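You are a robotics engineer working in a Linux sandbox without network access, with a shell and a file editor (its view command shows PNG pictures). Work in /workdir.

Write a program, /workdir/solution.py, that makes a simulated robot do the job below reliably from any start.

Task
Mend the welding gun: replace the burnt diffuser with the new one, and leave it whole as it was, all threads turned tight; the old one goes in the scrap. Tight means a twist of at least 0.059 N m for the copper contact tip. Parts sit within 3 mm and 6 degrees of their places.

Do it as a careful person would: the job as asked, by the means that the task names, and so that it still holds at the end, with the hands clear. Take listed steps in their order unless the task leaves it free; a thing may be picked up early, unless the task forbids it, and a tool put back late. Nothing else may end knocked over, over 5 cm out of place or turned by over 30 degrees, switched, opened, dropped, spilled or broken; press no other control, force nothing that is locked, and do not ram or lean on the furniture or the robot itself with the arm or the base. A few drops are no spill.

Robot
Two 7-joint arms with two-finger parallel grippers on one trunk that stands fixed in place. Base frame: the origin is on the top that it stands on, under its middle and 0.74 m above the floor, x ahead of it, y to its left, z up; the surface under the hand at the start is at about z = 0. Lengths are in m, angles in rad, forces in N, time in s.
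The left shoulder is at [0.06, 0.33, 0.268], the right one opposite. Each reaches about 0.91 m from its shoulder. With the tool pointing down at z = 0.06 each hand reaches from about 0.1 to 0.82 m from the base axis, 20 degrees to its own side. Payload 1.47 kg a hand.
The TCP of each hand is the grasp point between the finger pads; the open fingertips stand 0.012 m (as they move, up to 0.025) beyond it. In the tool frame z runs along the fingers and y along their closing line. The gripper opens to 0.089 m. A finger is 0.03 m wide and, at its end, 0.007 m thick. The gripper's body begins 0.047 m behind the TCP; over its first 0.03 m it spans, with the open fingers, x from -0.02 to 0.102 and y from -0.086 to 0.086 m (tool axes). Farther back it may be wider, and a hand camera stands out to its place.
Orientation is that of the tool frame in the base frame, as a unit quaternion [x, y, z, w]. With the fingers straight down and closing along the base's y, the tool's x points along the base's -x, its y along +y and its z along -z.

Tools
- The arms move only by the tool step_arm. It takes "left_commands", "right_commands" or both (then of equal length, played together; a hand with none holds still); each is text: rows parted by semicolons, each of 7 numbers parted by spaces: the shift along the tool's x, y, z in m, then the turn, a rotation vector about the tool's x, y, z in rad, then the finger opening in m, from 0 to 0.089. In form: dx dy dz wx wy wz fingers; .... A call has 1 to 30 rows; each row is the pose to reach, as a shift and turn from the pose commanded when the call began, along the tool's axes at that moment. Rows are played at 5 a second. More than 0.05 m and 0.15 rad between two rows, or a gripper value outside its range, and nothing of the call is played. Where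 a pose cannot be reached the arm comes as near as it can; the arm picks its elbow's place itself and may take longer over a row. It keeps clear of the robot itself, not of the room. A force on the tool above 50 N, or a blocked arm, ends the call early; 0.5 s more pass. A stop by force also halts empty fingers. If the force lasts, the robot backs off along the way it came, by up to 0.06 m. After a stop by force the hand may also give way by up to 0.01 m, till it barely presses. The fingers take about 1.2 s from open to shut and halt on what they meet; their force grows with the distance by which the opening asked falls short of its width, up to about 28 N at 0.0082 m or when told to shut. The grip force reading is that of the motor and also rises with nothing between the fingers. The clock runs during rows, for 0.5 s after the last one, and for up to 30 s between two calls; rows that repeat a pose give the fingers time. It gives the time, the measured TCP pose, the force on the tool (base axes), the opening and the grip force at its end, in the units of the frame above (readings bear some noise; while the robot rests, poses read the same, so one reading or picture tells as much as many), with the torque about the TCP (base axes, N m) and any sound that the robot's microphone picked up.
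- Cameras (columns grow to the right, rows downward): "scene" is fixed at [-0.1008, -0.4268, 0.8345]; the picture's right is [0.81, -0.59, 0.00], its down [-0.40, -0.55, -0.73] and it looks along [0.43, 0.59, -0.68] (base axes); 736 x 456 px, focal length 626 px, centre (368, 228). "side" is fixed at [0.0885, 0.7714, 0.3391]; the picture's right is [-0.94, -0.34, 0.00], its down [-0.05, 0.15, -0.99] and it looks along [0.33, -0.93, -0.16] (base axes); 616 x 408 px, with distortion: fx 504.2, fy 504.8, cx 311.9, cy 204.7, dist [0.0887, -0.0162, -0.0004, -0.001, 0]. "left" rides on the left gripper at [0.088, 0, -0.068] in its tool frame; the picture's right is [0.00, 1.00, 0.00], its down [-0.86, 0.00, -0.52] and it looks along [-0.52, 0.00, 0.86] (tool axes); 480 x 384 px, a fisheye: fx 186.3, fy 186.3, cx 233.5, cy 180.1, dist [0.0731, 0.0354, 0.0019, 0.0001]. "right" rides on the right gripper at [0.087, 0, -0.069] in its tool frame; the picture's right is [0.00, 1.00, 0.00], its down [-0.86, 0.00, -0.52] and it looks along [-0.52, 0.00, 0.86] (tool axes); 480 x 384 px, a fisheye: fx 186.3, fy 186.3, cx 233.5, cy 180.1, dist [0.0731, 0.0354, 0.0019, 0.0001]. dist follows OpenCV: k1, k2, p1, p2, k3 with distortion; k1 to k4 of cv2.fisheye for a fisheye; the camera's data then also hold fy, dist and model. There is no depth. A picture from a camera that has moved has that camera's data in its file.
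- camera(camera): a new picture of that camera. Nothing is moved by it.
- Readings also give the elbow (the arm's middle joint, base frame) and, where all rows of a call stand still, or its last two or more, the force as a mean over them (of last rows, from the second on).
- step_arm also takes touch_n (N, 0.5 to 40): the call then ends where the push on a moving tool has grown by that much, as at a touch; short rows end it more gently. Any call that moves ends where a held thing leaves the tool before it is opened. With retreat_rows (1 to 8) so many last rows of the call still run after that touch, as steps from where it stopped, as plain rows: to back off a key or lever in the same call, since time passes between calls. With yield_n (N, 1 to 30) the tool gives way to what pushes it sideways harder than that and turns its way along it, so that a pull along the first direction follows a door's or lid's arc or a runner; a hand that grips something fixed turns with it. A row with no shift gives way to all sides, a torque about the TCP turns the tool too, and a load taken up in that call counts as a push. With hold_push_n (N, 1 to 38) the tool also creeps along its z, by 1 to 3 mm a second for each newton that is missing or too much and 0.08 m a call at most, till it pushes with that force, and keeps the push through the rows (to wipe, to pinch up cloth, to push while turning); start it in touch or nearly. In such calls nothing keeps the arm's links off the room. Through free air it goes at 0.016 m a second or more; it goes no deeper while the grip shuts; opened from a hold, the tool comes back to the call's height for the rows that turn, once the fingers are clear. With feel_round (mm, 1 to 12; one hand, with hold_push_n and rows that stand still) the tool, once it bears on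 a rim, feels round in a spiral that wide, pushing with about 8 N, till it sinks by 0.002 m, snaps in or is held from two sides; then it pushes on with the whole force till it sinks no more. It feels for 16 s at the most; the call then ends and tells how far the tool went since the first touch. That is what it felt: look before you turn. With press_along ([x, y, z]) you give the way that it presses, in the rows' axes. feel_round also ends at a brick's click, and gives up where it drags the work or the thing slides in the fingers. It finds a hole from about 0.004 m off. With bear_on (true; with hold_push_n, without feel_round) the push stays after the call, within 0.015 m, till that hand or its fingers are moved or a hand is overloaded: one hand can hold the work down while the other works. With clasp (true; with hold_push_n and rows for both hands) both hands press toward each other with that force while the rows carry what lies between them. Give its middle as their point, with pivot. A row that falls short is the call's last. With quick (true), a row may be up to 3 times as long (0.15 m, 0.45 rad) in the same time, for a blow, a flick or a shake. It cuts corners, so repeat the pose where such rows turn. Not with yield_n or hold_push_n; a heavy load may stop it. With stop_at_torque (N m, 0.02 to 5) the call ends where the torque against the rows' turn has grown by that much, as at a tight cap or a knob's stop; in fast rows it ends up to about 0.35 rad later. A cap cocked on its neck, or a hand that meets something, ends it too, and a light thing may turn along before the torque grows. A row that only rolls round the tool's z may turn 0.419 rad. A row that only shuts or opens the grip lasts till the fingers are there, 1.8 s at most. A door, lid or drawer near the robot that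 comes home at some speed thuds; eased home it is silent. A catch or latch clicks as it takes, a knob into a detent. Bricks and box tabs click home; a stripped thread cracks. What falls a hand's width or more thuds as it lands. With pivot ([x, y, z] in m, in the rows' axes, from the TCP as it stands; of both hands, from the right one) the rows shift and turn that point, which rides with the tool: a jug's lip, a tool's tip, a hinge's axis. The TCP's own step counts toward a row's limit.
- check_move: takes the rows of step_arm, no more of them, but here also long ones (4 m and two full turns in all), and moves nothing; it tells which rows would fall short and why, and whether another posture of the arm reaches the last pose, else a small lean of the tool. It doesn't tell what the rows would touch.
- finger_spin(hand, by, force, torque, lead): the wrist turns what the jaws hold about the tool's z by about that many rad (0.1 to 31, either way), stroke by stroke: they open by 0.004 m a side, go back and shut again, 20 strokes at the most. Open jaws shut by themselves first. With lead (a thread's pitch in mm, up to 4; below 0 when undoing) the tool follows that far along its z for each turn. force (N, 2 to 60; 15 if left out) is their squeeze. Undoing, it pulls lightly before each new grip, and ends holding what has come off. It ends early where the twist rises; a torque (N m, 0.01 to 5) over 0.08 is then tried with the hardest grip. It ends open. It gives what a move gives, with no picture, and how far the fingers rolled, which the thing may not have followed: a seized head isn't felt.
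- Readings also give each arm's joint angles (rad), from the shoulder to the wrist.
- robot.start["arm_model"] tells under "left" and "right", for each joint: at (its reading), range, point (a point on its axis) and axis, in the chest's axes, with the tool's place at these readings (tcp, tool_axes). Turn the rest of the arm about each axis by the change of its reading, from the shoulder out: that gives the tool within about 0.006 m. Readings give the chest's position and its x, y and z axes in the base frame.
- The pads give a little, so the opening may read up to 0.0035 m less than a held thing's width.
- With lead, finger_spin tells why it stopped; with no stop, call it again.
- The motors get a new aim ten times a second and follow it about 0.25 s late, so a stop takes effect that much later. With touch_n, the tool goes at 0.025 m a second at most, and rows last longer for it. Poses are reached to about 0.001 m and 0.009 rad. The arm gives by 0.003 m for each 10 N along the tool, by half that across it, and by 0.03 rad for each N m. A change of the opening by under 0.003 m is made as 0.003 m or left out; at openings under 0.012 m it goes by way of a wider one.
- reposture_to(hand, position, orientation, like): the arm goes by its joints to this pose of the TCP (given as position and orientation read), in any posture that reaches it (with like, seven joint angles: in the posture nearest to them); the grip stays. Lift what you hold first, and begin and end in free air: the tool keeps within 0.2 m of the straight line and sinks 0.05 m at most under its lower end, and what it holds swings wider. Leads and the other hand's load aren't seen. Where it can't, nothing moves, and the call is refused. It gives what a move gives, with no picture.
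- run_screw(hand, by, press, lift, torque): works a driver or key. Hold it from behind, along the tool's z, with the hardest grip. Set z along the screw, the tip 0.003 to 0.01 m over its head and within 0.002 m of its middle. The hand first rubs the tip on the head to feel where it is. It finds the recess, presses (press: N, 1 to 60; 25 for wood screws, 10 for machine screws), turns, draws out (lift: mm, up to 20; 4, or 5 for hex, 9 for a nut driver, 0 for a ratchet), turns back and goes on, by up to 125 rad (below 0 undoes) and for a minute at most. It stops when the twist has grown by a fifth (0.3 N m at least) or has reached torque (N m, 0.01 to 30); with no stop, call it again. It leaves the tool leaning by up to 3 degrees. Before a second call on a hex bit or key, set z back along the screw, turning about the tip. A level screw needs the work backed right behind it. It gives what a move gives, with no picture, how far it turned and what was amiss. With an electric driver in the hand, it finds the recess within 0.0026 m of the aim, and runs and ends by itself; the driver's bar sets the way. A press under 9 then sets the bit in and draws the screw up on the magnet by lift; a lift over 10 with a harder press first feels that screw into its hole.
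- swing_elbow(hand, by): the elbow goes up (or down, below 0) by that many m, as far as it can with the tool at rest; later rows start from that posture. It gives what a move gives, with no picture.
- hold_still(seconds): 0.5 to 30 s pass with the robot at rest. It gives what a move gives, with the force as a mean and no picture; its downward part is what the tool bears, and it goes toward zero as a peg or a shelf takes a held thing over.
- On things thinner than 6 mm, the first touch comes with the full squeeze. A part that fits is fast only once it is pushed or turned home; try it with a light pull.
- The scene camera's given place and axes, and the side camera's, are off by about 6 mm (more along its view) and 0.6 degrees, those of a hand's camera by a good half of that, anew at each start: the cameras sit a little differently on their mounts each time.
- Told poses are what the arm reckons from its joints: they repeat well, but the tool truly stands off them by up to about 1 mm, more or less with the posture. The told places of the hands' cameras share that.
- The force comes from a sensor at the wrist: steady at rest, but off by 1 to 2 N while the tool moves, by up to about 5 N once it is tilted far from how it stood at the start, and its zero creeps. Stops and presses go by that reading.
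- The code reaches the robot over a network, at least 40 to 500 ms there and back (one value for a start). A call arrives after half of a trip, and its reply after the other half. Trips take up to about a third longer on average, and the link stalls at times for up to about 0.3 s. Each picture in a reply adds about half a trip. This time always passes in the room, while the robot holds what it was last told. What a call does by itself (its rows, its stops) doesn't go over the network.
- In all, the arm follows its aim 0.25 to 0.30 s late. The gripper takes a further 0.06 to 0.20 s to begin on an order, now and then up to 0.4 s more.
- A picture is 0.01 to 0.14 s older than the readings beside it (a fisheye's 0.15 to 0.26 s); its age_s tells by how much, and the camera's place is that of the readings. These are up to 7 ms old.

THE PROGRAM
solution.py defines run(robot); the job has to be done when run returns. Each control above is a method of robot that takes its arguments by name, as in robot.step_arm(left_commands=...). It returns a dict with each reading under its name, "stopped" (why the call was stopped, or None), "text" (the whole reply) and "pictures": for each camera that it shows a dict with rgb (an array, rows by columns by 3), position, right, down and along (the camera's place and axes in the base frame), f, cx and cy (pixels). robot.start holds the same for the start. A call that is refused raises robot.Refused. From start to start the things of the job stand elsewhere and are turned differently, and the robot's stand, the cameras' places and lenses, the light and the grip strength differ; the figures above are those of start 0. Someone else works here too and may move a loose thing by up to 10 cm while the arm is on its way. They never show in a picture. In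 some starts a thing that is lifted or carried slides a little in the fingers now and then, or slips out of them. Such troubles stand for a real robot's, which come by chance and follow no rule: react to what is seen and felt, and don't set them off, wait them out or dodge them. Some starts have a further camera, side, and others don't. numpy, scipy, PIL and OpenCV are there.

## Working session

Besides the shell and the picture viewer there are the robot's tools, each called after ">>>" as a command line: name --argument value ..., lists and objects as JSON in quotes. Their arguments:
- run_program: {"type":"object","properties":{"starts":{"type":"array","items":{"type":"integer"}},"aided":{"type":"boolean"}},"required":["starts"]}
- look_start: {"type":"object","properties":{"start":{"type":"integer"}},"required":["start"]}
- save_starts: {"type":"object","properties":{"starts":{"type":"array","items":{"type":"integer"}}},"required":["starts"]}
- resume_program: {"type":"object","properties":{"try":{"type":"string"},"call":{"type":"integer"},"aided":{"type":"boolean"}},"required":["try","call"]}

Start 0 reads:
t: 0.0
left_position: [0.355, 0.1654, 0.4319]
left_orientation: [0.0, 1.0, 0.001, 0.0]
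left_force: [-0.1, 0.4, 0.0]
left_moment: [-0.06, -0.01, 0.0]
left_grip_width: 0.0887
left_grasp_force: 0.0
left_joint angles: [1.0, -0.442, -0.34, 1.845, -0.145, 1.714, -2.471]
left_elbow: [0.0311, 0.407, 0.5541]
right_position: [0.3638, -0.1443, 0.352]
right_orientation: [-0.001, 1.0, 0.0, 0.0]
right_force: [0.1, 0.0, 0.0]
right_moment: [0.0, 0.02, 0.0]
right_grip_width: 0.0887
right_grasp_force: 0.0
right_joint angles: [1.073, -0.456, -0.403, 2.08, -0.175, 1.485, -2.419]
right_elbow: [0.038, -0.4149, 0.552]
chest position: [-0.0, 0.0001, 0.268]
chest axes: [[1.0, 0.0004, 0.0], [-0.0004, 1.0, 0.0], [0.0, 0.0, 1.0]]
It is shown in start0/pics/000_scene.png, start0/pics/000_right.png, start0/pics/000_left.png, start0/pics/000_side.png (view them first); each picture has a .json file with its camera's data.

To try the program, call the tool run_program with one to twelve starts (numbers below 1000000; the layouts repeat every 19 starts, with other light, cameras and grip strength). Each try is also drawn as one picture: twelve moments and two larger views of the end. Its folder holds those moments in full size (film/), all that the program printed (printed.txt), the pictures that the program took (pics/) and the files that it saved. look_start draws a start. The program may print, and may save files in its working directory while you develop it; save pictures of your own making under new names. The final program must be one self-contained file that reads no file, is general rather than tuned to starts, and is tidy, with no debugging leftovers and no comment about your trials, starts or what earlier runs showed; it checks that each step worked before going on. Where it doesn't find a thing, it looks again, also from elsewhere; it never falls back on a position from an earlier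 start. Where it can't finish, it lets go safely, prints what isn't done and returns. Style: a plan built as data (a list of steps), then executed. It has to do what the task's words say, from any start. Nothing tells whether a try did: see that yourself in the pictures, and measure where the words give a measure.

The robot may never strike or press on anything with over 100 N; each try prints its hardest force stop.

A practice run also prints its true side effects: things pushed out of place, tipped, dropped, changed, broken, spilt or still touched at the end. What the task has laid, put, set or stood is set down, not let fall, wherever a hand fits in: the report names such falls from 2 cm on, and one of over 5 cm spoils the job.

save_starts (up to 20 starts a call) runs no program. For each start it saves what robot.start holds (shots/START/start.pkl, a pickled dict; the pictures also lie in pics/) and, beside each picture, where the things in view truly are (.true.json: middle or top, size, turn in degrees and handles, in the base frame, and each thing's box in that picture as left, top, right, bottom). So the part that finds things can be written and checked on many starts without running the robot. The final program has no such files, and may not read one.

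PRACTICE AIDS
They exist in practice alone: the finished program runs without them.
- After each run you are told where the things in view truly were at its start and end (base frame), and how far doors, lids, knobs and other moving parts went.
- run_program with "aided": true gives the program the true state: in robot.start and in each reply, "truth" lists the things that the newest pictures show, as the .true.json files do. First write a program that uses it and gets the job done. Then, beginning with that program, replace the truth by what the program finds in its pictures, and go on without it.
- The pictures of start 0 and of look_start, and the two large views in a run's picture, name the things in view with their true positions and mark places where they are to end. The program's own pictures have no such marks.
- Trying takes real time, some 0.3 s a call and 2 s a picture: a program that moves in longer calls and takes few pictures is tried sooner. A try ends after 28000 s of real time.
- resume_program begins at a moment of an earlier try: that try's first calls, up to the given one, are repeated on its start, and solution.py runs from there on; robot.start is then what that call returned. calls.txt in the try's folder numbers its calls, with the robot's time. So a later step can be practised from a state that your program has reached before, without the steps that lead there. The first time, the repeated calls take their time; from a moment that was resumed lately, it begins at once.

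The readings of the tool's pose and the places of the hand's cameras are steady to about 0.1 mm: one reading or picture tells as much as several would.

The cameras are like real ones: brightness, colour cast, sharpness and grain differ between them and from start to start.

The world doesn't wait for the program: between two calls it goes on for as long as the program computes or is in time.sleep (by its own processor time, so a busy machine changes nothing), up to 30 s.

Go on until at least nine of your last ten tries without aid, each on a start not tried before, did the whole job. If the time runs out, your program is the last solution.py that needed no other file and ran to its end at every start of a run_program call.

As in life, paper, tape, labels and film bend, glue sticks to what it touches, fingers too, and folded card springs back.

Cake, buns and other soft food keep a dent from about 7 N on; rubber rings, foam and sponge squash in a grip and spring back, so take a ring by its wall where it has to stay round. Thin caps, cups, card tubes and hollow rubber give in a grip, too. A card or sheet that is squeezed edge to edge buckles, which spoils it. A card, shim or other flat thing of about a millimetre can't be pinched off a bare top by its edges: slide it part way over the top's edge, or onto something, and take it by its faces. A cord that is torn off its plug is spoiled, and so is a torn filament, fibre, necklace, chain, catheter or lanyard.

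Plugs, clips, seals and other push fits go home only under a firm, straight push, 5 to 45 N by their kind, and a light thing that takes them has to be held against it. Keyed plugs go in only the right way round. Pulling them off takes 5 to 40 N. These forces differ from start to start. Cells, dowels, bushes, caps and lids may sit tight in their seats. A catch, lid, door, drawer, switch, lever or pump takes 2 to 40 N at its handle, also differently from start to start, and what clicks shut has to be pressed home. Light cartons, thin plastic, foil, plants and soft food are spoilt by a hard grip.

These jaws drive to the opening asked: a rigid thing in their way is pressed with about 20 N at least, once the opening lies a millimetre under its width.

```bash
cd /workdir; ls -laR . | head -50; for f in start0/pics/*.json; do echo $f; cat $f; echo; done
```

```text
.:
total 16
drwxr-xr-x  4 agent agent 4096 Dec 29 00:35 .
drwxr-xr-x 22 root  root  4096 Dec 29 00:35 ..
drwxr-xr-x  2 agent agent 4096 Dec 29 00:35 pics
drwxr-xr-x  3 agent agent 4096 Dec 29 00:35 start0

./pics:
total 8
drwxr-xr-x 2 agent agent 4096 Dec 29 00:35 .
drwxr-xr-x 4 agent agent 4096 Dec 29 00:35 ..

./start0:
total 12
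drwxr-xr-x 3 agent agent 4096 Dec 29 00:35 .
drwxr-xr-x 4 agent agent 4096 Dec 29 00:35 ..
drwxr-xr-x 2 agent agent 4096 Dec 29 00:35 pics

./start0/pics:
total 1224
drwxr-xr-x 2 agent agent   4096 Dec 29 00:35 .
drwxr-xr-x 3 agent agent   4096 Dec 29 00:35 ..
-rw-r--r-- 1 agent agent    269 Jan  1  1970 000_left.json
-rw-r--r-- 1 agent agent 220001 Jan  1  1970 000_left.png
-rw-r--r-- 1 agent agent    270 Jan  1  1970 000_right.json
-rw-r--r-- 1 agent agent 214185 Jan  1  1970 000_right.png
-rw-r--r-- 1 agent agent    198 Jan  1  1970 000_scene.json
-rw-r--r-- 1 agent agent 401954 Jan  1  1970 000_scene.png
-rw-r--r-- 1 agent agent    275 Jan  1  1970 000_side.json
-rw-r--r-- 1 agent agent 382550 Jan  1  1970 000_side.png
start0/pics/000_left.json
{"position": [0.2666, 0.1646, 0.5003], "right": [-0.002, 1.0, 0.0004], "down": [0.8559, 0.0015, 0.5171], "along": [0.5171, 0.0014, -0.8559], "f": 186.3, "cx": 233.5, "cy": 180.1, "fy": 186.3, "dist": [0.0731, 0.0354, 0.0019, 0.0001], "model": "fisheye", "age_s": 0.239}
start0/pics/000_right.json
{"position": [0.2758, -0.144, 0.4218], "right": [-0.003, 1.0, -0.0009], "down": [0.8565, 0.0031, 0.5162], "along": [0.5162, 0.0007, -0.8565], "f": 186.3, "cx": 233.5, "cy": 180.1, "fy": 186.3, "dist": [0.0731, 0.0354, 0.0019, 0.0001], "model": "fisheye", "age_s": 0.238}
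start0/pics/000_scene.json
{"position": [-0.1008, -0.4268, 0.8345], "right": [0.8085, -0.5885, 0.0], "down": [-0.4021, -0.5524, -0.7302], "along": [0.4297, 0.5904, -0.6832], "f": 626.4, "cx": 368.0, "cy": 228.0, "age_s": 0.1}
start0/pics/000_side.json
{"position": [0.0885, 0.7714, 0.3391], "right": [-0.9412, -0.3379, 0.0], "down": [-0.0541, 0.1506, -0.9871], "along": [0.3336, -0.929, -0.16], "f": 504.2, "cx": 311.9, "cy": 204.7, "fy": 504.8, "dist": [0.0887, -0.0162, -0.0004, -0.001, 0], "model": "radial", "age_s": 0.122}
```

View /workdir/start0/pics/000_scene.png

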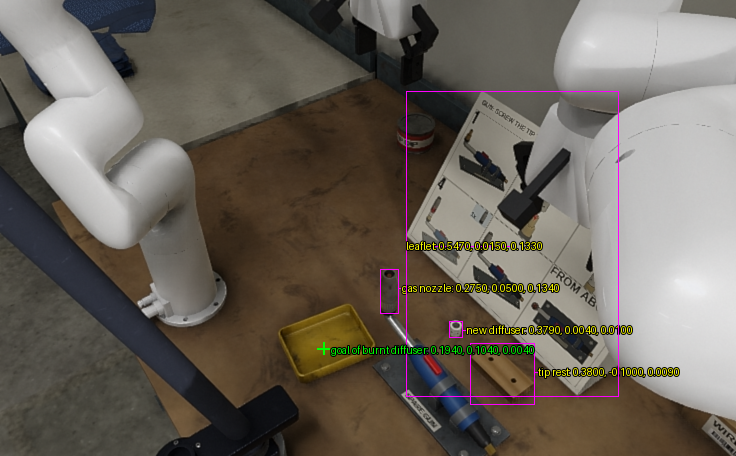

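View /workdir/start0/pics/000_right.png

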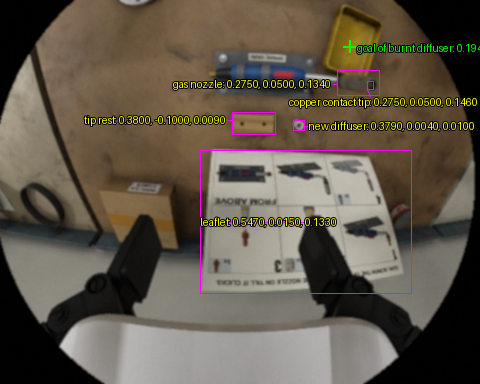

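View /workdir/start0/pics/000_left.png

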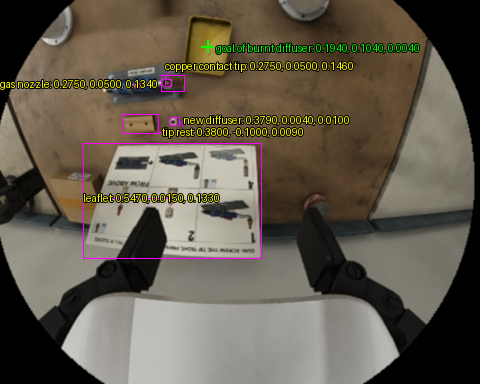

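View /workdir/start0/pics/000_side.png

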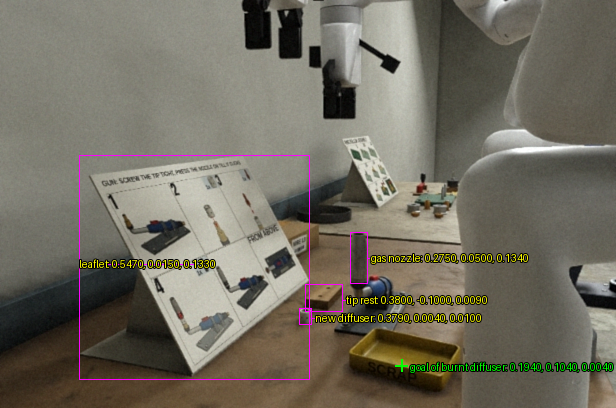

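>>> save_starts --starts '[0,1,2,3,4,5,6,7,8,9,10,11,12,13,14,15,16,17,18]'

```text
shots/0: start.pkl, pics/000_scene.true.json, pics/000_right.true.json, pics/000_left.true.json, pics/000_side.true.json
shots/1: start.pkl, pics/000_scene.true.json, pics/000_right.true.json, pics/000_left.true.json, pics/000_side.true.json
shots/2: start.pkl, pics/000_scene.true.json, pics/000_right.true.json, pics/000_left.true.json, pics/000_side.true.json
shots/3: start.pkl, pics/000_scene.true.json, pics/000_right.true.json, pics/000_left.true.json, pics/000_side.true.json
shots/4: start.pkl, pics/000_scene.true.json, pics/000_right.true.json, pics/000_left.true.json, pics/000_side.true.json
shots/5: start.pkl, pics/000_scene.true.json, pics/000_right.true.json, pics/000_left.true.json, pics/000_side.true.json
shots/6: start.pkl, pics/000_scene.true.json, pics/000_right.true.json, pics/000_left.true.json, pics/000_side.true.json
shots/7: start.pkl, pics/000_scene.true.json, pics/000_right.true.json, pics/000_left.true.json, pics/000_side.true.json
shots/8: start.pkl, pics/000_scene.true.json, pics/000_right.true.json, pics/000_left.true.json, pics/000_side.true.json
shots/9: start.pkl, pics/000_scene.true.json, pics/000_right.true.json, pics/000_left.true.json, pics/000_side.true.json
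shots/10: start.pkl, pics/000_scene.true.json, pics/000_right.true.json, pics/000_left.true.json, pics/000_side.true.json
shots/11: start.pkl, pics/000_scene.true.json, pics/000_right.true.json, pics/000_left.true.json, pics/000_side.true.json
shots/12: start.pkl, pics/000_scene.true.json, pics/000_right.true.json, pics/000_left.true.json, pics/000_side.true.json
shots/13: start.pkl, pics/000_scene.true.json, pics/000_right.true.json, pics/000_left.true.json, pics/000_side.true.json
shots/14: start.pkl, pics/000_scene.true.json, pics/000_right.true.json, pics/000_left.true.json, pics/000_side.true.json
shots/15: start.pkl, pics/000_scene.true.json, pics/000_right.true.json, pics/000_left.true.json, pics/000_side.true.json
shots/16: start.pkl, pics/000_scene.true.json, pics/000_right.true.json, pics/000_left.true.json, pics/000_side.true.json
shots/17: start.pkl, pics/000_scene.true.json, pics/000_right.true.json, pics/000_left.true.json, pics/000_side.true.json
shots/18: start.pkl, pics/000_scene.true.json, pics/000_right.true.json, pics/000_left.true.json, pics/000_side.true.json
```

```bash
cd /workdir; ls -R shots | head -40; nproc; free -g; python3 -c "import cv2, scipy, numpy, sys; print(cv2.__version__, scipy.__version__, numpy.__version__, sys.version)"; pip list 2>/dev/null
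```

```text
shots:
0
1
10
11
12
13
14
15
16
17
18
2
3
4
5
6
7
8
9

shots/0:
pics
start.pkl

shots/0/pics:
000_left.json
000_left.png
000_left.true.json
000_right.json
000_right.png
000_right.true.json
000_scene.json
000_scene.png
000_scene.true.json
000_side.json
000_side.png
000_side.true.json

shots/1:
2
               total        used        free      shared  buff/cache   available
Mem:               3           0           3           0           0           3
Swap:              0           0           0
4.12.0 1.16.1 2.3.5 3.13.15 (main, Aug  5 2026, 12:25:43) [GCC 15.3.0]
```

```bash
cd /workdir; cat shots/0/pics/000_right.true.json; echo; cat shots/0/pics/000_scene.true.json; echo; python3 -c "
import pickle
d=pickle.load(open('shots/0/start.pkl','rb'))
for k,v in d.items():
    if k=='pictures':
        for c,p in v.items(): print(c,{a:(b if a!='rgb' else b.shape) for a,b in p.items()})
    else: print(k,':',v)
"
```

```text
{"time_s": 0.0, "things": [{"name": "new diffuser", "centre": [0.379, 0.004, 0.01], "size": [0.019, 0.019, 0.02], "yaw": 100.0, "tilt": 0, "foot_top_z": [0.0, 0.02], "box": [293, 120, 304, 130]}, {"name": "copper contact tip", "centre": [0.275, 0.05, 0.146], "size": [0.014, 0.016, 0.04], "yaw": -90.0, "tilt": 0, "foot_top_z": [0.126, 0.166], "box": [367, 81, 373, 89]}, {"name": "gas nozzle", "centre": [0.275, 0.05, 0.134], "size": [0.026, 0.026, 0.072], "yaw": -90.0, "tilt": 0, "foot_top_z": [0.098, 0.17], "box": [337, 70, 379, 95]}, {"name": "scrap", "top": [0.194, 0.104, 0.004], "size": [0.112, 0.082], "yaw": 170.0}, {"name": "tip rest", "centre": [0.38, -0.1, 0.009], "size": [0.09, 0.044, 0.018], "yaw": -90.0, "tilt": 0, "foot_top_z": [0.0, 0.018], "box": [232, 112, 275, 134]}, {"name": "leaflet", "centre": [0.547, 0.015, 0.133], "size":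 [0.42, 0.193, 0.265], "yaw": -91.0, "tilt": 0, "foot_top_z": [0.0, 0.265], "box": [200, 150, 411, 293]}]}
{"time_s": 0.0, "things": [{"name": "new diffuser", "centre": [0.379, 0.004, 0.01], "size": [0.019, 0.019, 0.02], "yaw": 100.0, "tilt": 0, "foot_top_z": [0.0, 0.02], "box": [449, 321, 462, 337]}, {"name": "copper contact tip", "centre": [0.275, 0.05, 0.146], "size": [0.014, 0.016, 0.04], "yaw": -90.0, "tilt": 0, "foot_top_z": [0.126, 0.166]}, {"name": "gas nozzle", "centre": [0.275, 0.05, 0.134], "size": [0.026, 0.026, 0.072], "yaw": -90.0, "tilt": 0, "foot_top_z": [0.098, 0.17], "box": [380, 269, 398, 313]}, {"name": "scrap", "top": [0.194, 0.104, 0.004], "size": [0.112, 0.082], "yaw": 170.0}, {"name": "tip rest", "centre": [0.38, -0.1, 0.009], "size": [0.09, 0.044, 0.018], "yaw": -90.0, "tilt": 0, "foot_top_z": [0.0, 0.018], "box": [470, 343, 534, 404]}, {"name": "leaflet", "centre": [0.547, 0.015, 0.133], "size": [0.42, 0.193, 0.265], "yaw": -91.0, "tilt": 0, "foot_top_z": [0.0, 0.265], "box": [406, 91, 618, 396]}]}
stopped : None
text : t: 0.0
left_position: [0.355, 0.1654, 0.4319]
left_orientation: [0.0, 1.0, 0.001, 0.0]
left_force: [-0.1, 0.4, 0.0]
left_moment: [-0.06, -0.01, 0.0]
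left_grip_width: 0.0887
left_grasp_force: 0.0
left_joint angles: [1.0, -0.442, -0.34, 1.845, -0.145, 1.714, -2.471]
left_elbow: [0.0311, 0.407, 0.5541]
right_position: [0.3638, -0.1443, 0.352]
right_orientation: [-0.001, 1.0, 0.0, 0.0]
right_force: [0.1, 0.0, 0.0]
right_moment: [0.0, 0.02, 0.0]
right_grip_width: 0.0887
right_grasp_force: 0.0
right_joint angles: [1.073, -0.456, -0.403, 2.08, -0.175, 1.485, -2.419]
right_elbow: [0.038, -0.4149, 0.552]
chest position: [-0.0, 0.0001, 0.268]
chest axes: [[1.0, 0.0004, 0.0], [-0.0004, 1.0, 0.0], [0.0, 0.0, 1.0]]
t : 0.0
left_position : [0.355, 0.1654, 0.4319]
left_orientation : [0.0, 1.0, 0.001, 0.0]
left_force : [-0.1, 0.4, 0.0]
left_moment : [-0.06, -0.01, 0.0]
left_grip_width : 0.0887
left_grasp_force : 0.0
left_joint angles : [1.0, -0.442, -0.34, 1.845, -0.145, 1.714, -2.471]
left_elbow : [0.0311, 0.407, 0.5541]
right_position : [0.3638, -0.1443, 0.352]
right_orientation : [-0.001, 1.0, 0.0, 0.0]
right_force : [0.1, 0.0, 0.0]
right_moment : [0.0, 0.02, 0.0]
right_grip_width : 0.0887
right_grasp_force : 0.0
right_joint angles : [1.073, -0.456, -0.403, 2.08, -0.175, 1.485, -2.419]
right_elbow : [0.038, -0.4149, 0.552]
chest position : [-0.0, 0.0001, 0.268]
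chest axes : [[1.0, 0.0004, 0.0], [-0.0004, 1.0, 0.0], [0.0, 0.0, 1.0]]
scene {'position': array([-0.1008, -0.4268,  0.8345]), 'right': array([ 0.8085, -0.5885,  0.    ]), 'down': array([-0.4021, -0.5524, -0.7302]), 'along': array([ 0.4297,  0.5904, -0.6832]), 'f': 626.4, 'cx': 368.0, 'cy': 228.0, 'age_s': 0.1, 'rgb': (456, 736, 3)}
right {'position': array([ 0.2758, -0.144 ,  0.4218]), 'right': array([-3.e-03,  1.e+00, -9.e-04]), 'down': array([0.8565, 0.0031, 0.5162]), 'along': array([ 5.162e-01,  7.000e-04, -8.565e-01]), 'f': 186.3, 'cx': 233.5, 'cy': 180.1, 'fy': 186.3, 'dist': array([0.0731, 0.0354, 0.0019, 0.0001]), 'model': 'fisheye', 'age_s': 0.238, 'rgb': (384, 480, 3)}
left {'position': array([0.2666, 0.1646, 0.5003]), 'right': array([-2.e-03,  1.e+00,  4.e-04]), 'down': array([0.8559, 0.0015, 0.5171]), 'along': array([ 0.5171,  0.0014, -0.8559]), 'f': 186.3, 'cx': 233.5, 'cy': 180.1, 'fy': 186.3, 'dist': array([0.0731, 0.0354, 0.0019, 0.0001]), 'model': 'fisheye', 'age_s': 0.239, 'rgb': (384, 480, 3)}
side {'position': array([0.0885, 0.7714, 0.3391]), 'right': array([-0.9412, -0.3379,  0.    ]), 'down': array([-0.0541,  0.1506, -0.9871]), 'along': array([ 0.3336, -0.929 , -0.16  ]), 'f': 504.2, 'cx': 311.9, 'cy': 204.7, 'fy': 504.8, 'dist': array([ 0.0887, -0.0162, -0.0004, -0.001 ,  0.    ]), 'model': 'radial', 'age_s': 0.122, 'rgb': (408, 616, 3)}
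arm_model : {'left': {'at': [0.9999, -0.44139, -0.33999, 1.84534, -0.14521, 1.71444, -2.47174], 'range': [[-3.05433, 3.05433], [-2.02458, 2.05949], [-3.05433, 3.05433], [-0.05236, 3.15905], [-3.05433, 3.05433], [-1.65806, 3.10669], [-3.05433, 3.05433]], 'point': [[0.06, 0.33, 0.0], [0.06, 0.33, 0.0], [-0.0076, 0.4353, 0.265], [0.0313, 0.4071, 0.2861], [0.2954, 0.2122, 0.4108], [0.2954, 0.2122, 0.4108], [0.355, 0.1652, 0.3138]], 'axis': [[0.0, 0.0, -1.0], [0.8414, 0.5404, 0.0], [0.2308, -0.3594, -0.9042], [0.6303, 0.7632, -0.1424], [-0.7761, 0.6143, -0.1425], [0.6206, 0.7841, 0.0007], [0.0, -0.0009, 1.0]], 'slides': [False, False, False, False, False, False, False], 'tcp': [0.355, 0.1653, 0.164], 'tool_axes': [[-1.0, -0.0004, 0.0], [-0.0004, 1.0, 0.0009], [0.0, 0.0009, -1.0]]}, 'right': {'at': [1.07373, -0.45518, -0.40282, 2.08113, -0.17366, 1.48562, -2.41938], 'range': [[-3.05433, 3.05433], [-2.02458, 2.05949], [-3.05433, 3.05433], [-0.05236, 3.15905], [-3.05433, 3.05433], [-1.65806, 3.10669], [-3.05433, 3.05433]], 'point': [[0.06, -0.33, 0.0], [0.06, -0.33, 0.0], [-0.0014, -0.4432, 0.2632], [0.0373, -0.4149, 0.2844], [0.3069, -0.1948, 0.3311], [0.3069, -0.1948, 0.3311], [0.3638, -0.1445, 0.234]], 'axis': [[0.0, 0.0, 1.0], [-0.879, 0.4768, 0.0], [-0.2096, -0.3865, 0.8982], [-0.6408, 0.7481, 0.1723], [0.7468, 0.6595, -0.0858], [-0.6619, 0.7496, 0.0002], [-0.0007, -0.0004, -1.0]], 'slides': [False, False, False, False, False, False, False], 'tcp': [0.3637, -0.1445, 0.0842], 'tool_axes': [[-1.0, -0.0011, 0.0007], [-0.0011, 1.0, -0.0004], [-0.0007, -0.0004, -1.0]]}}
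```

```bash
cd /workdir; python3 -c "
import json,glob,pickle
for s in range(19):
    seen={}
    for f in glob.glob(f'shots/{s}/pics/*.true.json'):
        d=json.load(open(f))
        if isinstance(d,dict):
            d=d.get('things',d)
        for t in d:
            seen[t['name']]=t
    st=pickle.load(open(f'shots/{s}/start.pkl','rb'))
    print(s, st['left_position'], st['right_position'], st['left_orientation'])
    for k,t in sorted(seen.items()): print('   ',{a:b for a,b in t.items() if a!='box'})
"
```

```text
0 [0.355, 0.1654, 0.4319] [0.3638, -0.1443, 0.352] [0.0, 1.0, 0.001, 0.0]
    {'name': 'copper contact tip', 'centre': [0.275, 0.05, 0.146], 'size': [0.014, 0.016, 0.04], 'yaw': -90.0, 'tilt': 0, 'foot_top_z': [0.126, 0.166]}
    {'name': 'gas nozzle', 'centre': [0.275, 0.05, 0.134], 'size': [0.026, 0.026, 0.072], 'yaw': -90.0, 'tilt': 0, 'foot_top_z': [0.098, 0.17]}
    {'name': 'leaflet', 'centre': [0.547, 0.015, 0.133], 'size': [0.42, 0.193, 0.265], 'yaw': -91.0, 'tilt': 0, 'foot_top_z': [0.0, 0.265]}
    {'name': 'new diffuser', 'centre': [0.379, 0.004, 0.01], 'size': [0.019, 0.019, 0.02], 'yaw': 100.0, 'tilt': 0, 'foot_top_z': [0.0, 0.02]}
    {'name': 'scrap', 'top': [0.194, 0.104, 0.004], 'size': [0.112, 0.082], 'yaw': 170.0}
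    {'name': 'tip rest', 'centre': [0.38, -0.1, 0.009], 'size': [0.09, 0.044, 0.018], 'yaw': -90.0, 'tilt': 0, 'foot_top_z': [0.0, 0.018]}
1 [0.3645, 0.1427, 0.3821] [0.3531, -0.1715, 0.3593] [-0.001, 1.0, 0.0, 0.0]
    {'name': 'copper contact tip', 'centre': [0.225, 0.0, 0.146], 'size': [0.014, 0.016, 0.04], 'yaw': -90.0, 'tilt': 0, 'foot_top_z': [0.126, 0.166]}
    {'name': 'gas nozzle', 'centre': [0.225, 0.0, 0.134], 'size': [0.026, 0.026, 0.072], 'yaw': -90.0, 'tilt': 0, 'foot_top_z': [0.098, 0.17]}
    {'name': 'leaflet', 'centre': [0.526, -0.012, 0.133], 'size': [0.42, 0.193, 0.265], 'yaw': -84.0, 'tilt': 0, 'foot_top_z': [0.0, 0.265]}
    {'name': 'new diffuser', 'centre': [0.086, -0.052, 0.01], 'size': [0.019, 0.019, 0.02], 'yaw': 109.0, 'tilt': 0, 'foot_top_z': [0.0, 0.02]}
    {'name': 'scrap', 'top': [0.11, 0.102, 0.004], 'size': [0.112, 0.082], 'yaw': -88.0}
    {'name': 'tip rest', 'centre': [0.33, -0.15, 0.009], 'size': [0.09, 0.044, 0.018], 'yaw': -90.0, 'tilt': 0, 'foot_top_z': [0.0, 0.018]}
2 [0.3458, 0.1839, 0.3486] [0.3783, -0.0995, 0.4469] [0.0, 1.0, 0.001, 0.0]
    {'name': 'copper contact tip', 'centre': [0.275, 0.0, 0.146], 'size': [0.014, 0.016, 0.04], 'yaw': -90.0, 'tilt': 0, 'foot_top_z': [0.126, 0.166]}
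    {'name': 'gas nozzle', 'centre': [0.275, 0.0, 0.134], 'size': [0.026, 0.026, 0.072], 'yaw': -90.0, 'tilt': 0, 'foot_top_z': [0.098, 0.17]}
    {'name': 'leaflet', 'centre': [0.568, -0.077, 0.133], 'size': [0.42, 0.193, 0.265], 'yaw': -102.0, 'tilt': 0, 'foot_top_z': [0.0, 0.265]}
    {'name': 'new diffuser', 'centre': [0.091, 0.117, 0.01], 'size': [0.019, 0.019, 0.02], 'yaw': -92.0, 'tilt': 0, 'foot_top_z': [0.0, 0.02]}
    {'name': 'scrap', 'top': [0.315, 0.167, 0.004], 'size': [0.112, 0.082], 'yaw': 89.0}
    {'name': 'scrap tray', 'centre': [0.315, 0.167, 0.013], 'size': [0.13, 0.1, 0.025], 'yaw': 89.0, 'tilt': 0, 'foot_top_z': [0.0, 0.025]}
    {'name': 'tip rest', 'centre': [0.38, -0.15, 0.009], 'size': [0.09, 0.044, 0.018], 'yaw': -90.0, 'tilt': 0, 'foot_top_z': [0.0, 0.018]}
3 [0.3568, 0.1617, 0.3593] [0.36, -0.154, 0.377] [0.0, 1.0, 0.0, 0.0]
    {'name': 'copper contact tip', 'centre': [0.175, -0.05, 0.146], 'size': [0.014, 0.016, 0.04], 'yaw': -90.0, 'tilt': 0, 'foot_top_z': [0.126, 0.166]}
    {'name': 'gas nozzle', 'centre': [0.175, -0.05, 0.134], 'size': [0.026, 0.026, 0.072], 'yaw': -90.0, 'tilt': 0, 'foot_top_z': [0.098, 0.17]}
    {'name': 'leaflet', 'centre': [0.486, -0.051, 0.133], 'size': [0.42, 0.193, 0.265], 'yaw': -97.0, 'tilt': 0, 'foot_top_z': [0.0, 0.265]}
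    {'name': 'new diffuser', 'centre': [0.227, 0.043, 0.01], 'size': [0.019, 0.019, 0.02], 'yaw': -142.0, 'tilt': 0, 'foot_top_z': [0.0, 0.02]}
    {'name': 'scrap', 'top': [0.185, 0.2, 0.004], 'size': [0.112, 0.082], 'yaw': -90.0}
    {'name': 'scrap tray', 'centre': [0.185, 0.2, 0.013], 'size': [0.13, 0.1, 0.025], 'yaw': -90.0, 'tilt': 0, 'foot_top_z': [0.0, 0.025]}
    {'name': 'tip dip tin', 'centre': [0.56, 0.35, 0.028], 'size': [0.083, 0.083, 0.055], 'yaw': -78.0, 'tilt': 0, 'foot_top_z': [0.0, 0.055]}
    {'name': 'tip rest', 'centre': [0.28, -0.2, 0.009], 'size': [0.09, 0.044, 0.018], 'yaw': -90.0, 'tilt': 0, 'foot_top_z': [0.0, 0.018]}
4 [0.376, 0.1094, 0.3641] [0.3271, -0.2154, 0.3699] [-0.001, 1.0, 0.0, 0.0]
    {'name': 'copper contact tip', 'centre': [0.275, -0.05, 0.146], 'size': [0.014, 0.016, 0.04], 'yaw': -90.0, 'tilt': 0, 'foot_top_z': [0.126, 0.166]}
    {'name': 'gas nozzle', 'centre': [0.275, -0.05, 0.134], 'size': [0.026, 0.026, 0.072], 'yaw': -90.0, 'tilt': 0, 'foot_top_z': [0.098, 0.17]}
    {'name': 'leaflet', 'centre': [0.576, -0.048, 0.133], 'size': [0.42, 0.193, 0.265], 'yaw': -93.0, 'tilt': 0, 'foot_top_z': [0.0, 0.265]}
    {'name': 'new diffuser', 'centre': [0.351, -0.089, 0.01], 'size': [0.019, 0.019, 0.02], 'yaw': -155.0, 'tilt': 0, 'foot_top_z': [0.0, 0.02]}
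    {'name': 'scrap', 'top': [0.236, 0.117, 0.004], 'size': [0.112, 0.082], 'yaw': 151.0}
    {'name': 'scrap tray', 'centre': [0.236, 0.117, 0.013], 'size': [0.13, 0.1, 0.025], 'yaw': 151.0, 'tilt': 0, 'foot_top_z': [0.0, 0.025]}
    {'name': 'tip rest', 'centre': [0.38, -0.2, 0.009], 'size': [0.09, 0.044, 0.018], 'yaw': -90.0, 'tilt': 0, 'foot_top_z': [0.0, 0.018]}
5 [0.3199, -0.0261, 0.369] [0.3952, -0.4916, 0.3659] [-0.001, 1.0, 0.0, 0.0]
    {'name': 'copper contact tip', 'centre': [0.175, -0.1, 0.146], 'size': [0.014, 0.016, 0.04], 'yaw': -90.0, 'tilt': 0, 'foot_top_z': [0.126, 0.166]}
    {'name': 'gas nozzle', 'centre': [0.175, -0.1, 0.134], 'size': [0.026, 0.026, 0.072], 'yaw': -90.0, 'tilt': 0, 'foot_top_z': [0.098, 0.17]}
    {'name': 'leaflet', 'centre': [0.52, -0.134, 0.133], 'size': [0.42, 0.193, 0.265], 'yaw': -87.0, 'tilt': 0, 'foot_top_z': [0.0, 0.265]}
    {'name': 'new diffuser', 'centre': [0.146, -0.022, 0.01], 'size': [0.019, 0.019, 0.02], 'yaw': -135.0, 'tilt': 0, 'foot_top_z': [0.0, 0.02]}
    {'name': 'scrap', 'top': [0.263, -0.073, 0.004], 'size': [0.112, 0.082], 'yaw': -44.0}
    {'name': 'scrap tray', 'centre': [0.263, -0.073, 0.013], 'size': [0.13, 0.1, 0.025], 'yaw': -44.0, 'tilt': 0, 'foot_top_z': [0.0, 0.025]}
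    {'name': 'tip rest', 'centre': [0.28, -0.25, 0.009], 'size': [0.09, 0.044, 0.018], 'yaw': -90.0, 'tilt': 0, 'foot_top_z': [0.0, 0.018]}
    {'name': 'welding wire carton', 'centre': [0.54, -0.56, 0.03], 'size': [0.205, 0.205, 0.06], 'yaw': -94.0, 'tilt': 0, 'foot_top_z': [0.0, 0.06]}
6 [0.3846, 0.0752, 0.3881] [0.3505, -0.1741, 0.4348] [-0.001, 1.0, 0.0, 0.0]
    {'name': 'copper contact tip', 'centre': [0.275, -0.05, 0.146], 'size': [0.014, 0.016, 0.04], 'yaw': -90.0, 'tilt': 0, 'foot_top_z': [0.126, 0.166]}
    {'name': 'gas nozzle', 'centre': [0.275, -0.05, 0.134], 'size': [0.026, 0.026, 0.072], 'yaw': -90.0, 'tilt': 0, 'foot_top_z': [0.098, 0.17]}
    {'name': 'leaflet', 'centre': [0.573, -0.038, 0.133], 'size': [0.42, 0.193, 0.265], 'yaw': -97.0, 'tilt': 0, 'foot_top_z': [0.0, 0.265]}
    {'name': 'new diffuser', 'centre': [0.421, -0.037, 0.01], 'size': [0.019, 0.019, 0.02], 'yaw': -26.0, 'tilt': 0, 'foot_top_z': [0.0, 0.02]}
    {'name': 'scrap', 'top': [0.218, 0.147, 0.004], 'size': [0.112, 0.082], 'yaw': 173.0}
    {'name': 'scrap tray', 'centre': [0.218, 0.147, 0.013], 'size': [0.13, 0.1, 0.025], 'yaw': 173.0, 'tilt': 0, 'foot_top_z': [0.0, 0.025]}
    {'name': 'tip rest', 'centre': [0.38, -0.2, 0.009], 'size': [0.09, 0.044, 0.018], 'yaw': -90.0, 'tilt': 0, 'foot_top_z': [0.0, 0.018]}
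7 [0.3915, 0.0062, 0.4332] [0.3465, -0.3072, 0.3602] [-0.001, 1.0, 0.0, 0.0]
    {'name': 'copper contact tip', 'centre': [0.225, -0.1, 0.146], 'size': [0.014, 0.016, 0.04], 'yaw': -90.0, 'tilt': 0, 'foot_top_z': [0.126, 0.166]}
    {'name': 'gas nozzle', 'centre': [0.225, -0.1, 0.134], 'size': [0.026, 0.026, 0.072], 'yaw': -90.0, 'tilt': 0, 'foot_top_z': [0.098, 0.17]}
    {'name': 'leaflet', 'centre': [0.506, -0.032, 0.133], 'size': [0.42, 0.193, 0.265], 'yaw': -91.0, 'tilt': 0, 'foot_top_z': [0.0, 0.265]}
    {'name': 'new diffuser', 'centre': [0.162, -0.053, 0.01], 'size': [0.019, 0.019, 0.02], 'yaw': 119.0, 'tilt': 0, 'foot_top_z': [0.0, 0.02]}
    {'name': 'scrap', 'top': [0.284, 0.053, 0.004], 'size': [0.112, 0.082], 'yaw': 100.0}
    {'name': 'scrap tray', 'centre': [0.284, 0.053, 0.013], 'size': [0.13, 0.1, 0.025], 'yaw': 100.0, 'tilt': 0, 'foot_top_z': [0.0, 0.025]}
    {'name': 'tip rest', 'centre': [0.33, -0.25, 0.009], 'size': [0.09, 0.044, 0.018], 'yaw': -90.0, 'tilt': 0, 'foot_top_z': [0.0, 0.018]}
8 [0.357, 0.1606, 0.3863] [0.3758, -0.1112, 0.4336] [-0.001, 1.0, 0.0, -0.001]
    {'name': 'copper contact tip', 'centre': [0.225, 0.0, 0.146], 'size': [0.014, 0.016, 0.04], 'yaw': -90.0, 'tilt': 0, 'foot_top_z': [0.126, 0.166]}
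    {'name': 'gas nozzle', 'centre': [0.225, 0.0, 0.134], 'size': [0.026, 0.026, 0.072], 'yaw': -90.0, 'tilt': 0, 'foot_top_z': [0.098, 0.17]}
    {'name': 'leaflet', 'centre': [0.524, -0.104, 0.133], 'size': [0.42, 0.193, 0.265], 'yaw': -84.0, 'tilt': 0, 'foot_top_z': [0.0, 0.265]}
    {'name': 'new diffuser', 'centre': [0.306, 0.154, 0.01], 'size': [0.019, 0.019, 0.02], 'yaw': -134.0, 'tilt': 0, 'foot_top_z': [0.0, 0.02]}
    {'name': 'scrap', 'top': [0.212, 0.108, 0.004], 'size': [0.112, 0.082], 'yaw': -89.0}
    {'name': 'scrap tray', 'centre': [0.212, 0.108, 0.013], 'size': [0.13, 0.1, 0.025], 'yaw': -89.0, 'tilt': 0, 'foot_top_z': [0.0, 0.025]}
    {'name': 'tip rest', 'centre': [0.33, -0.15, 0.009], 'size': [0.09, 0.044, 0.018], 'yaw': -90.0, 'tilt': 0, 'foot_top_z': [0.0, 0.018]}
9 [0.3785, 0.2672, 0.398] [0.3765, -0.107, 0.3997] [0.0, 1.0, 0.0, 0.0]
    {'name': 'copper contact tip', 'centre': [0.225, 0.0, 0.146], 'size': [0.014, 0.016, 0.04], 'yaw': -90.0, 'tilt': 0, 'foot_top_z': [0.126, 0.166]}
    {'name': 'gas nozzle', 'centre': [0.225, 0.0, 0.134], 'size': [0.026, 0.026, 0.072], 'yaw': -90.0, 'tilt': 0, 'foot_top_z': [0.098, 0.17]}
    {'name': 'leaflet', 'centre': [0.548, -0.075, 0.133], 'size': [0.42, 0.193, 0.265], 'yaw': -78.0, 'tilt': 0, 'foot_top_z': [0.0, 0.265]}
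    {'name': 'new diffuser', 'centre': [0.164, 0.067, 0.01], 'size': [0.019, 0.019, 0.02], 'yaw': -38.0, 'tilt': 0, 'foot_top_z': [0.0, 0.02]}
    {'name': 'scrap', 'top': [0.235, 0.25, 0.004], 'size': [0.112, 0.082], 'yaw': -90.0}
    {'name': 'scrap tray', 'centre': [0.235, 0.25, 0.013], 'size': [0.13, 0.1, 0.025], 'yaw': -90.0, 'tilt': 0, 'foot_top_z': [0.0, 0.025]}
    {'name': 'tip rest', 'centre': [0.33, -0.15, 0.009], 'size': [0.09, 0.044, 0.018], 'yaw': -90.0, 'tilt': 0, 'foot_top_z': [0.0, 0.018]}
10 [0.3678, 0.1336, 0.375] [0.3568, -0.1624, 0.4154] [0.0, 1.0, 0.0, 0.0]
    {'name': 'copper contact tip', 'centre': [0.275, 0.0, 0.146], 'size': [0.014, 0.016, 0.04], 'yaw': -90.0, 'tilt': 0, 'foot_top_z': [0.126, 0.166]}
    {'name': 'gas nozzle', 'centre': [0.275, 0.0, 0.134], 'size': [0.026, 0.026, 0.072], 'yaw': -90.0, 'tilt': 0, 'foot_top_z': [0.098, 0.17]}
    {'name': 'leaflet', 'centre': [0.573, -0.094, 0.133], 'size': [0.42, 0.193, 0.265], 'yaw': -74.0, 'tilt': 0, 'foot_top_z': [0.0, 0.265]}
    {'name': 'new diffuser', 'centre': [0.147, -0.032, 0.01], 'size': [0.019, 0.019, 0.02], 'yaw': -146.0, 'tilt': 0, 'foot_top_z': [0.0, 0.02]}
    {'name': 'scrap', 'top': [0.207, 0.131, 0.004], 'size': [0.112, 0.082], 'yaw': 69.0}
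    {'name': 'scrap tray', 'centre': [0.207, 0.131, 0.013], 'size': [0.13, 0.1, 0.025], 'yaw': 69.0, 'tilt': 0, 'foot_top_z': [0.0, 0.025]}
    {'name': 'tip rest', 'centre': [0.38, -0.15, 0.009], 'size': [0.09, 0.044, 0.018], 'yaw': -90.0, 'tilt': 0, 'foot_top_z': [0.0, 0.018]}
11 [0.382, 0.0877, 0.3465] [0.4319, -0.2546, 0.3973] [-0.001, 1.0, 0.002, -0.001]
    {'name': 'copper contact tip', 'centre': [0.275, -0.05, 0.146], 'size': [0.014, 0.016, 0.04], 'yaw': -90.0, 'tilt': 0, 'foot_top_z': [0.126, 0.166]}
    {'name': 'gas nozzle', 'centre': [0.275, -0.05, 0.134], 'size': [0.026, 0.026, 0.072], 'yaw': -90.0, 'tilt': 0, 'foot_top_z': [0.098, 0.17]}
    {'name': 'leaflet', 'centre': [0.594, -0.113, 0.133], 'size': [0.42, 0.193, 0.265], 'yaw': -99.0, 'tilt': 0, 'foot_top_z': [0.0, 0.265]}
    {'name': 'new diffuser', 'centre': [0.202, -0.024, 0.01], 'size': [0.019, 0.019, 0.02], 'yaw': 72.0, 'tilt': 0, 'foot_top_z': [0.0, 0.02]}
    {'name': 'scrap', 'top': [0.285, 0.2, 0.004], 'size': [0.112, 0.082], 'yaw': -90.0}
    {'name': 'scrap tray', 'centre': [0.285, 0.2, 0.013], 'size': [0.13, 0.1, 0.025], 'yaw': -90.0, 'tilt': 0, 'foot_top_z': [0.0, 0.025]}
    {'name': 'tip rest', 'centre': [0.38, -0.2, 0.009], 'size': [0.09, 0.044, 0.018], 'yaw': -90.0, 'tilt': 0, 'foot_top_z': [0.0, 0.018]}
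12 [0.3182, 0.228, 0.4366] [0.3851, -0.0707, 0.3776] [0.0, 1.0, 0.0, 0.0]
    {'name': 'copper contact tip', 'centre': [0.225, 0.05, 0.146], 'size': [0.014, 0.016, 0.04], 'yaw': -90.0, 'tilt': 0, 'foot_top_z': [0.126, 0.166]}
    {'name': 'gas nozzle', 'centre': [0.225, 0.05, 0.134], 'size': [0.026, 0.026, 0.072], 'yaw': -90.0, 'tilt': 0, 'foot_top_z': [0.098, 0.17]}
    {'name': 'leaflet', 'centre': [0.554, 0.007, 0.133], 'size': [0.42, 0.193, 0.265], 'yaw': -95.0, 'tilt': 0, 'foot_top_z': [0.0, 0.265]}
    {'name': 'new diffuser', 'centre': [0.05, 0.18, 0.01], 'size': [0.019, 0.019, 0.02], 'yaw': -100.0, 'tilt': 0, 'foot_top_z': [0.0, 0.02]}
    {'name': 'scrap', 'top': [0.312, 0.12, 0.004], 'size': [0.112, 0.082], 'yaw': -143.0}
    {'name': 'scrap tray', 'centre': [0.312, 0.12, 0.013], 'size': [0.13, 0.1, 0.025], 'yaw': -143.0, 'tilt': 0, 'foot_top_z': [0.0, 0.025]}
    {'name': 'tip rest', 'centre': [0.33, -0.1, 0.009], 'size': [0.09, 0.044, 0.018], 'yaw': -90.0, 'tilt': 0, 'foot_top_z': [0.0, 0.018]}
13 [0.391, -0.0194, 0.4068] [0.2723, -0.2812, 0.4448] [0.0, 1.0, 0.0, 0.0]
    {'name': 'copper contact tip', 'centre': [0.275, -0.15, 0.146], 'size': [0.014, 0.016, 0.04], 'yaw': -90.0, 'tilt': 0, 'foot_top_z': [0.126, 0.166]}
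    {'name': 'gas nozzle', 'centre': [0.275, -0.15, 0.134], 'size': [0.026, 0.026, 0.072], 'yaw': -90.0, 'tilt': 0, 'foot_top_z': [0.098, 0.17]}
    {'name': 'leaflet', 'centre': [0.544, -0.139, 0.133], 'size': [0.42, 0.193, 0.265], 'yaw': -89.0, 'tilt': 0, 'foot_top_z': [0.0, 0.265]}
    {'name': 'new diffuser', 'centre': [0.222, -0.118, 0.01], 'size': [0.019, 0.019, 0.02], 'yaw': -120.0, 'tilt': 0, 'foot_top_z': [0.0, 0.02]}
    {'name': 'scrap', 'top': [0.337, -0.033, 0.004], 'size': [0.112, 0.082], 'yaw': -155.0}
    {'name': 'scrap tray', 'centre': [0.337, -0.033, 0.013], 'size': [0.13, 0.1, 0.025], 'yaw': -155.0, 'tilt': 0, 'foot_top_z': [0.0, 0.025]}
    {'name': 'tip rest', 'centre': [0.38, -0.3, 0.009], 'size': [0.09, 0.044, 0.018], 'yaw': -90.0, 'tilt': 0, 'foot_top_z': [0.0, 0.018]}
14 [0.3771, 0.1051, 0.4117] [0.3224, -0.2229, 0.3809] [-0.001, 1.0, -0.001, 0.0]
    {'name': 'copper contact tip', 'centre': [0.275, -0.05, 0.146], 'size': [0.014, 0.016, 0.04], 'yaw': -90.0, 'tilt': 0, 'foot_top_z': [0.126, 0.166]}
    {'name': 'gas nozzle', 'centre': [0.275, -0.05, 0.134], 'size': [0.026, 0.026, 0.072], 'yaw': -90.0, 'tilt': 0, 'foot_top_z': [0.098, 0.17]}
    {'name': 'leaflet', 'centre': [0.596, -0.107, 0.133], 'size': [0.42, 0.193, 0.265], 'yaw': -83.0, 'tilt': 0, 'foot_top_z': [0.0, 0.265]}
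    {'name': 'new diffuser', 'centre': [0.19, -0.001, 0.01], 'size': [0.019, 0.019, 0.02], 'yaw': -6.0, 'tilt': 0, 'foot_top_z': [0.0, 0.02]}
    {'name': 'scrap', 'top': [0.232, 0.155, 0.004], 'size': [0.112, 0.082], 'yaw': 84.0}
    {'name': 'scrap tray', 'centre': [0.232, 0.155, 0.013], 'size': [0.13, 0.1, 0.025], 'yaw': 84.0, 'tilt': 0, 'foot_top_z': [0.0, 0.025]}
    {'name': 'tip rest', 'centre': [0.38, -0.2, 0.009], 'size': [0.09, 0.044, 0.018], 'yaw': -90.0, 'tilt': 0, 'foot_top_z': [0.0, 0.018]}
15 [0.3422, 0.1907, 0.4123] [0.3786, -0.1001, 0.4343] [-0.001, 1.0, 0.001, -0.001]
    {'name': 'copper contact tip', 'centre': [0.275, 0.05, 0.146], 'size': [0.014, 0.016, 0.04], 'yaw': -90.0, 'tilt': 0, 'foot_top_z': [0.126, 0.166]}
    {'name': 'gas nozzle', 'centre': [0.275, 0.05, 0.134], 'size': [0.026, 0.026, 0.072], 'yaw': -90.0, 'tilt': 0, 'foot_top_z': [0.098, 0.17]}
    {'name': 'leaflet', 'centre': [0.626, -0.031, 0.133], 'size': [0.42, 0.193, 0.265], 'yaw': -94.0, 'tilt': 0, 'foot_top_z': [0.0, 0.265]}
    {'name': 'new diffuser', 'centre': [0.427, 0.065, 0.01], 'size': [0.019, 0.019, 0.02], 'yaw': -167.0, 'tilt': 0, 'foot_top_z': [0.0, 0.02]}
    {'name': 'scrap', 'top': [0.217, 0.168, 0.004], 'size': [0.112, 0.082], 'yaw': 144.0}
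    {'name': 'scrap tray', 'centre': [0.217, 0.168, 0.013], 'size': [0.13, 0.1, 0.025], 'yaw': 144.0, 'tilt': 0, 'foot_top_z': [0.0, 0.025]}
    {'name': 'tip rest', 'centre': [0.38, -0.1, 0.009], 'size': [0.09, 0.044, 0.018], 'yaw': -90.0, 'tilt': 0, 'foot_top_z': [0.0, 0.018]}
16 [0.3741, 0.1152, 0.3825] [0.3147, -0.2335, 0.4478] [0.0, 1.0, 0.0, 0.001]
    {'name': 'copper contact tip', 'centre': [0.275, -0.05, 0.146], 'size': [0.014, 0.016, 0.04], 'yaw': -90.0, 'tilt': 0, 'foot_top_z': [0.126, 0.166]}
    {'name': 'gas nozzle', 'centre': [0.275, -0.05, 0.134], 'size': [0.026, 0.026, 0.072], 'yaw': -90.0, 'tilt': 0, 'foot_top_z': [0.098, 0.17]}
    {'name': 'new diffuser', 'centre': [0.307, 0.028, 0.01], 'size': [0.019, 0.019, 0.02], 'yaw': 31.0, 'tilt': 0, 'foot_top_z': [0.0, 0.02]}
    {'name': 'scrap', 'top': [0.163, 0.034, 0.004], 'size': [0.112, 0.082], 'yaw': 131.0}
    {'name': 'scrap tray', 'centre': [0.163, 0.034, 0.013], 'size': [0.13, 0.1, 0.025], 'yaw': 131.0, 'tilt': 0, 'foot_top_z': [0.0, 0.025]}
    {'name': 'tip rest', 'centre': [0.38, -0.2, 0.009], 'size': [0.09, 0.044, 0.018], 'yaw': -90.0, 'tilt': 0, 'foot_top_z': [0.0, 0.018]}
17 [0.3794, 0.0984, 0.3496] [0.3476, -0.1799, 0.3607] [0.0, 1.0, 0.001, 0.001]
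    {'name': 'copper contact tip', 'centre': [0.225, 0.0, 0.146], 'size': [0.014, 0.016, 0.04], 'yaw': -90.0, 'tilt': 0, 'foot_top_z': [0.126, 0.166]}
    {'name': 'gas nozzle', 'centre': [0.225, 0.0, 0.134], 'size': [0.026, 0.026, 0.072], 'yaw': -90.0, 'tilt': 0, 'foot_top_z': [0.098, 0.17]}
    {'name': 'leaflet', 'centre': [0.526, -0.109, 0.133], 'size': [0.42, 0.193, 0.265], 'yaw': -101.0, 'tilt': 0, 'foot_top_z': [0.0, 0.265]}
    {'name': 'new diffuser', 'centre': [0.352, -0.073, 0.01], 'size': [0.019, 0.019, 0.02], 'yaw': 40.0, 'tilt': 0, 'foot_top_z': [0.0, 0.02]}
    {'name': 'scrap', 'top': [0.278, 0.092, 0.004], 'size': [0.112, 0.082], 'yaw': -85.0}
    {'name': 'scrap tray', 'centre': [0.278, 0.092, 0.013], 'size': [0.13, 0.1, 0.025], 'yaw': -85.0, 'tilt': 0, 'foot_top_z': [0.0, 0.025]}
    {'name': 'tip rest', 'centre': [0.33, -0.15, 0.009], 'size': [0.09, 0.044, 0.018], 'yaw': -90.0, 'tilt': 0, 'foot_top_z': [0.0, 0.018]}
18 [0.4396, 0.3154, 0.3588] [0.3827, -0.0831, 0.4537] [-0.001, 1.0, 0.0, 0.0]
    {'name': 'copper contact tip', 'centre': [0.275, 0.05, 0.146], 'size': [0.014, 0.016, 0.04], 'yaw': -90.0, 'tilt': 0, 'foot_top_z': [0.126, 0.166]}
    {'name': 'gas nozzle', 'centre': [0.275, 0.05, 0.134], 'size': [0.026, 0.026, 0.072], 'yaw': -90.0, 'tilt': 0, 'foot_top_z': [0.098, 0.17]}
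    {'name': 'leaflet', 'centre': [0.608, -0.009, 0.133], 'size': [0.42, 0.193, 0.265], 'yaw': -102.0, 'tilt': 0, 'foot_top_z': [0.0, 0.265]}
    {'name': 'new diffuser', 'centre': [0.125, 0.059, 0.01], 'size': [0.019, 0.019, 0.02], 'yaw': -134.0, 'tilt': 0, 'foot_top_z': [0.0, 0.02]}
    {'name': 'scrap', 'top': [0.331, 0.144, 0.004], 'size': [0.112, 0.082], 'yaw': 102.0}
    {'name': 'scrap tray', 'centre': [0.331, 0.144, 0.013], 'size': [0.13, 0.1, 0.025], 'yaw': 102.0, 'tilt': 0, 'foot_top_z': [0.0, 0.025]}
    {'name': 'tip dip tin', 'centre': [0.66, 0.45, 0.028], 'size': [0.083, 0.083, 0.055], 'yaw': -78.0, 'tilt': 0, 'foot_top_z': [0.0, 0.055]}
    {'name': 'tip rest', 'centre': [0.38, -0.1, 0.009], 'size': [0.09, 0.044, 0.018], 'yaw': -90.0, 'tilt': 0, 'foot_top_z': [0.0, 0.018]}
```

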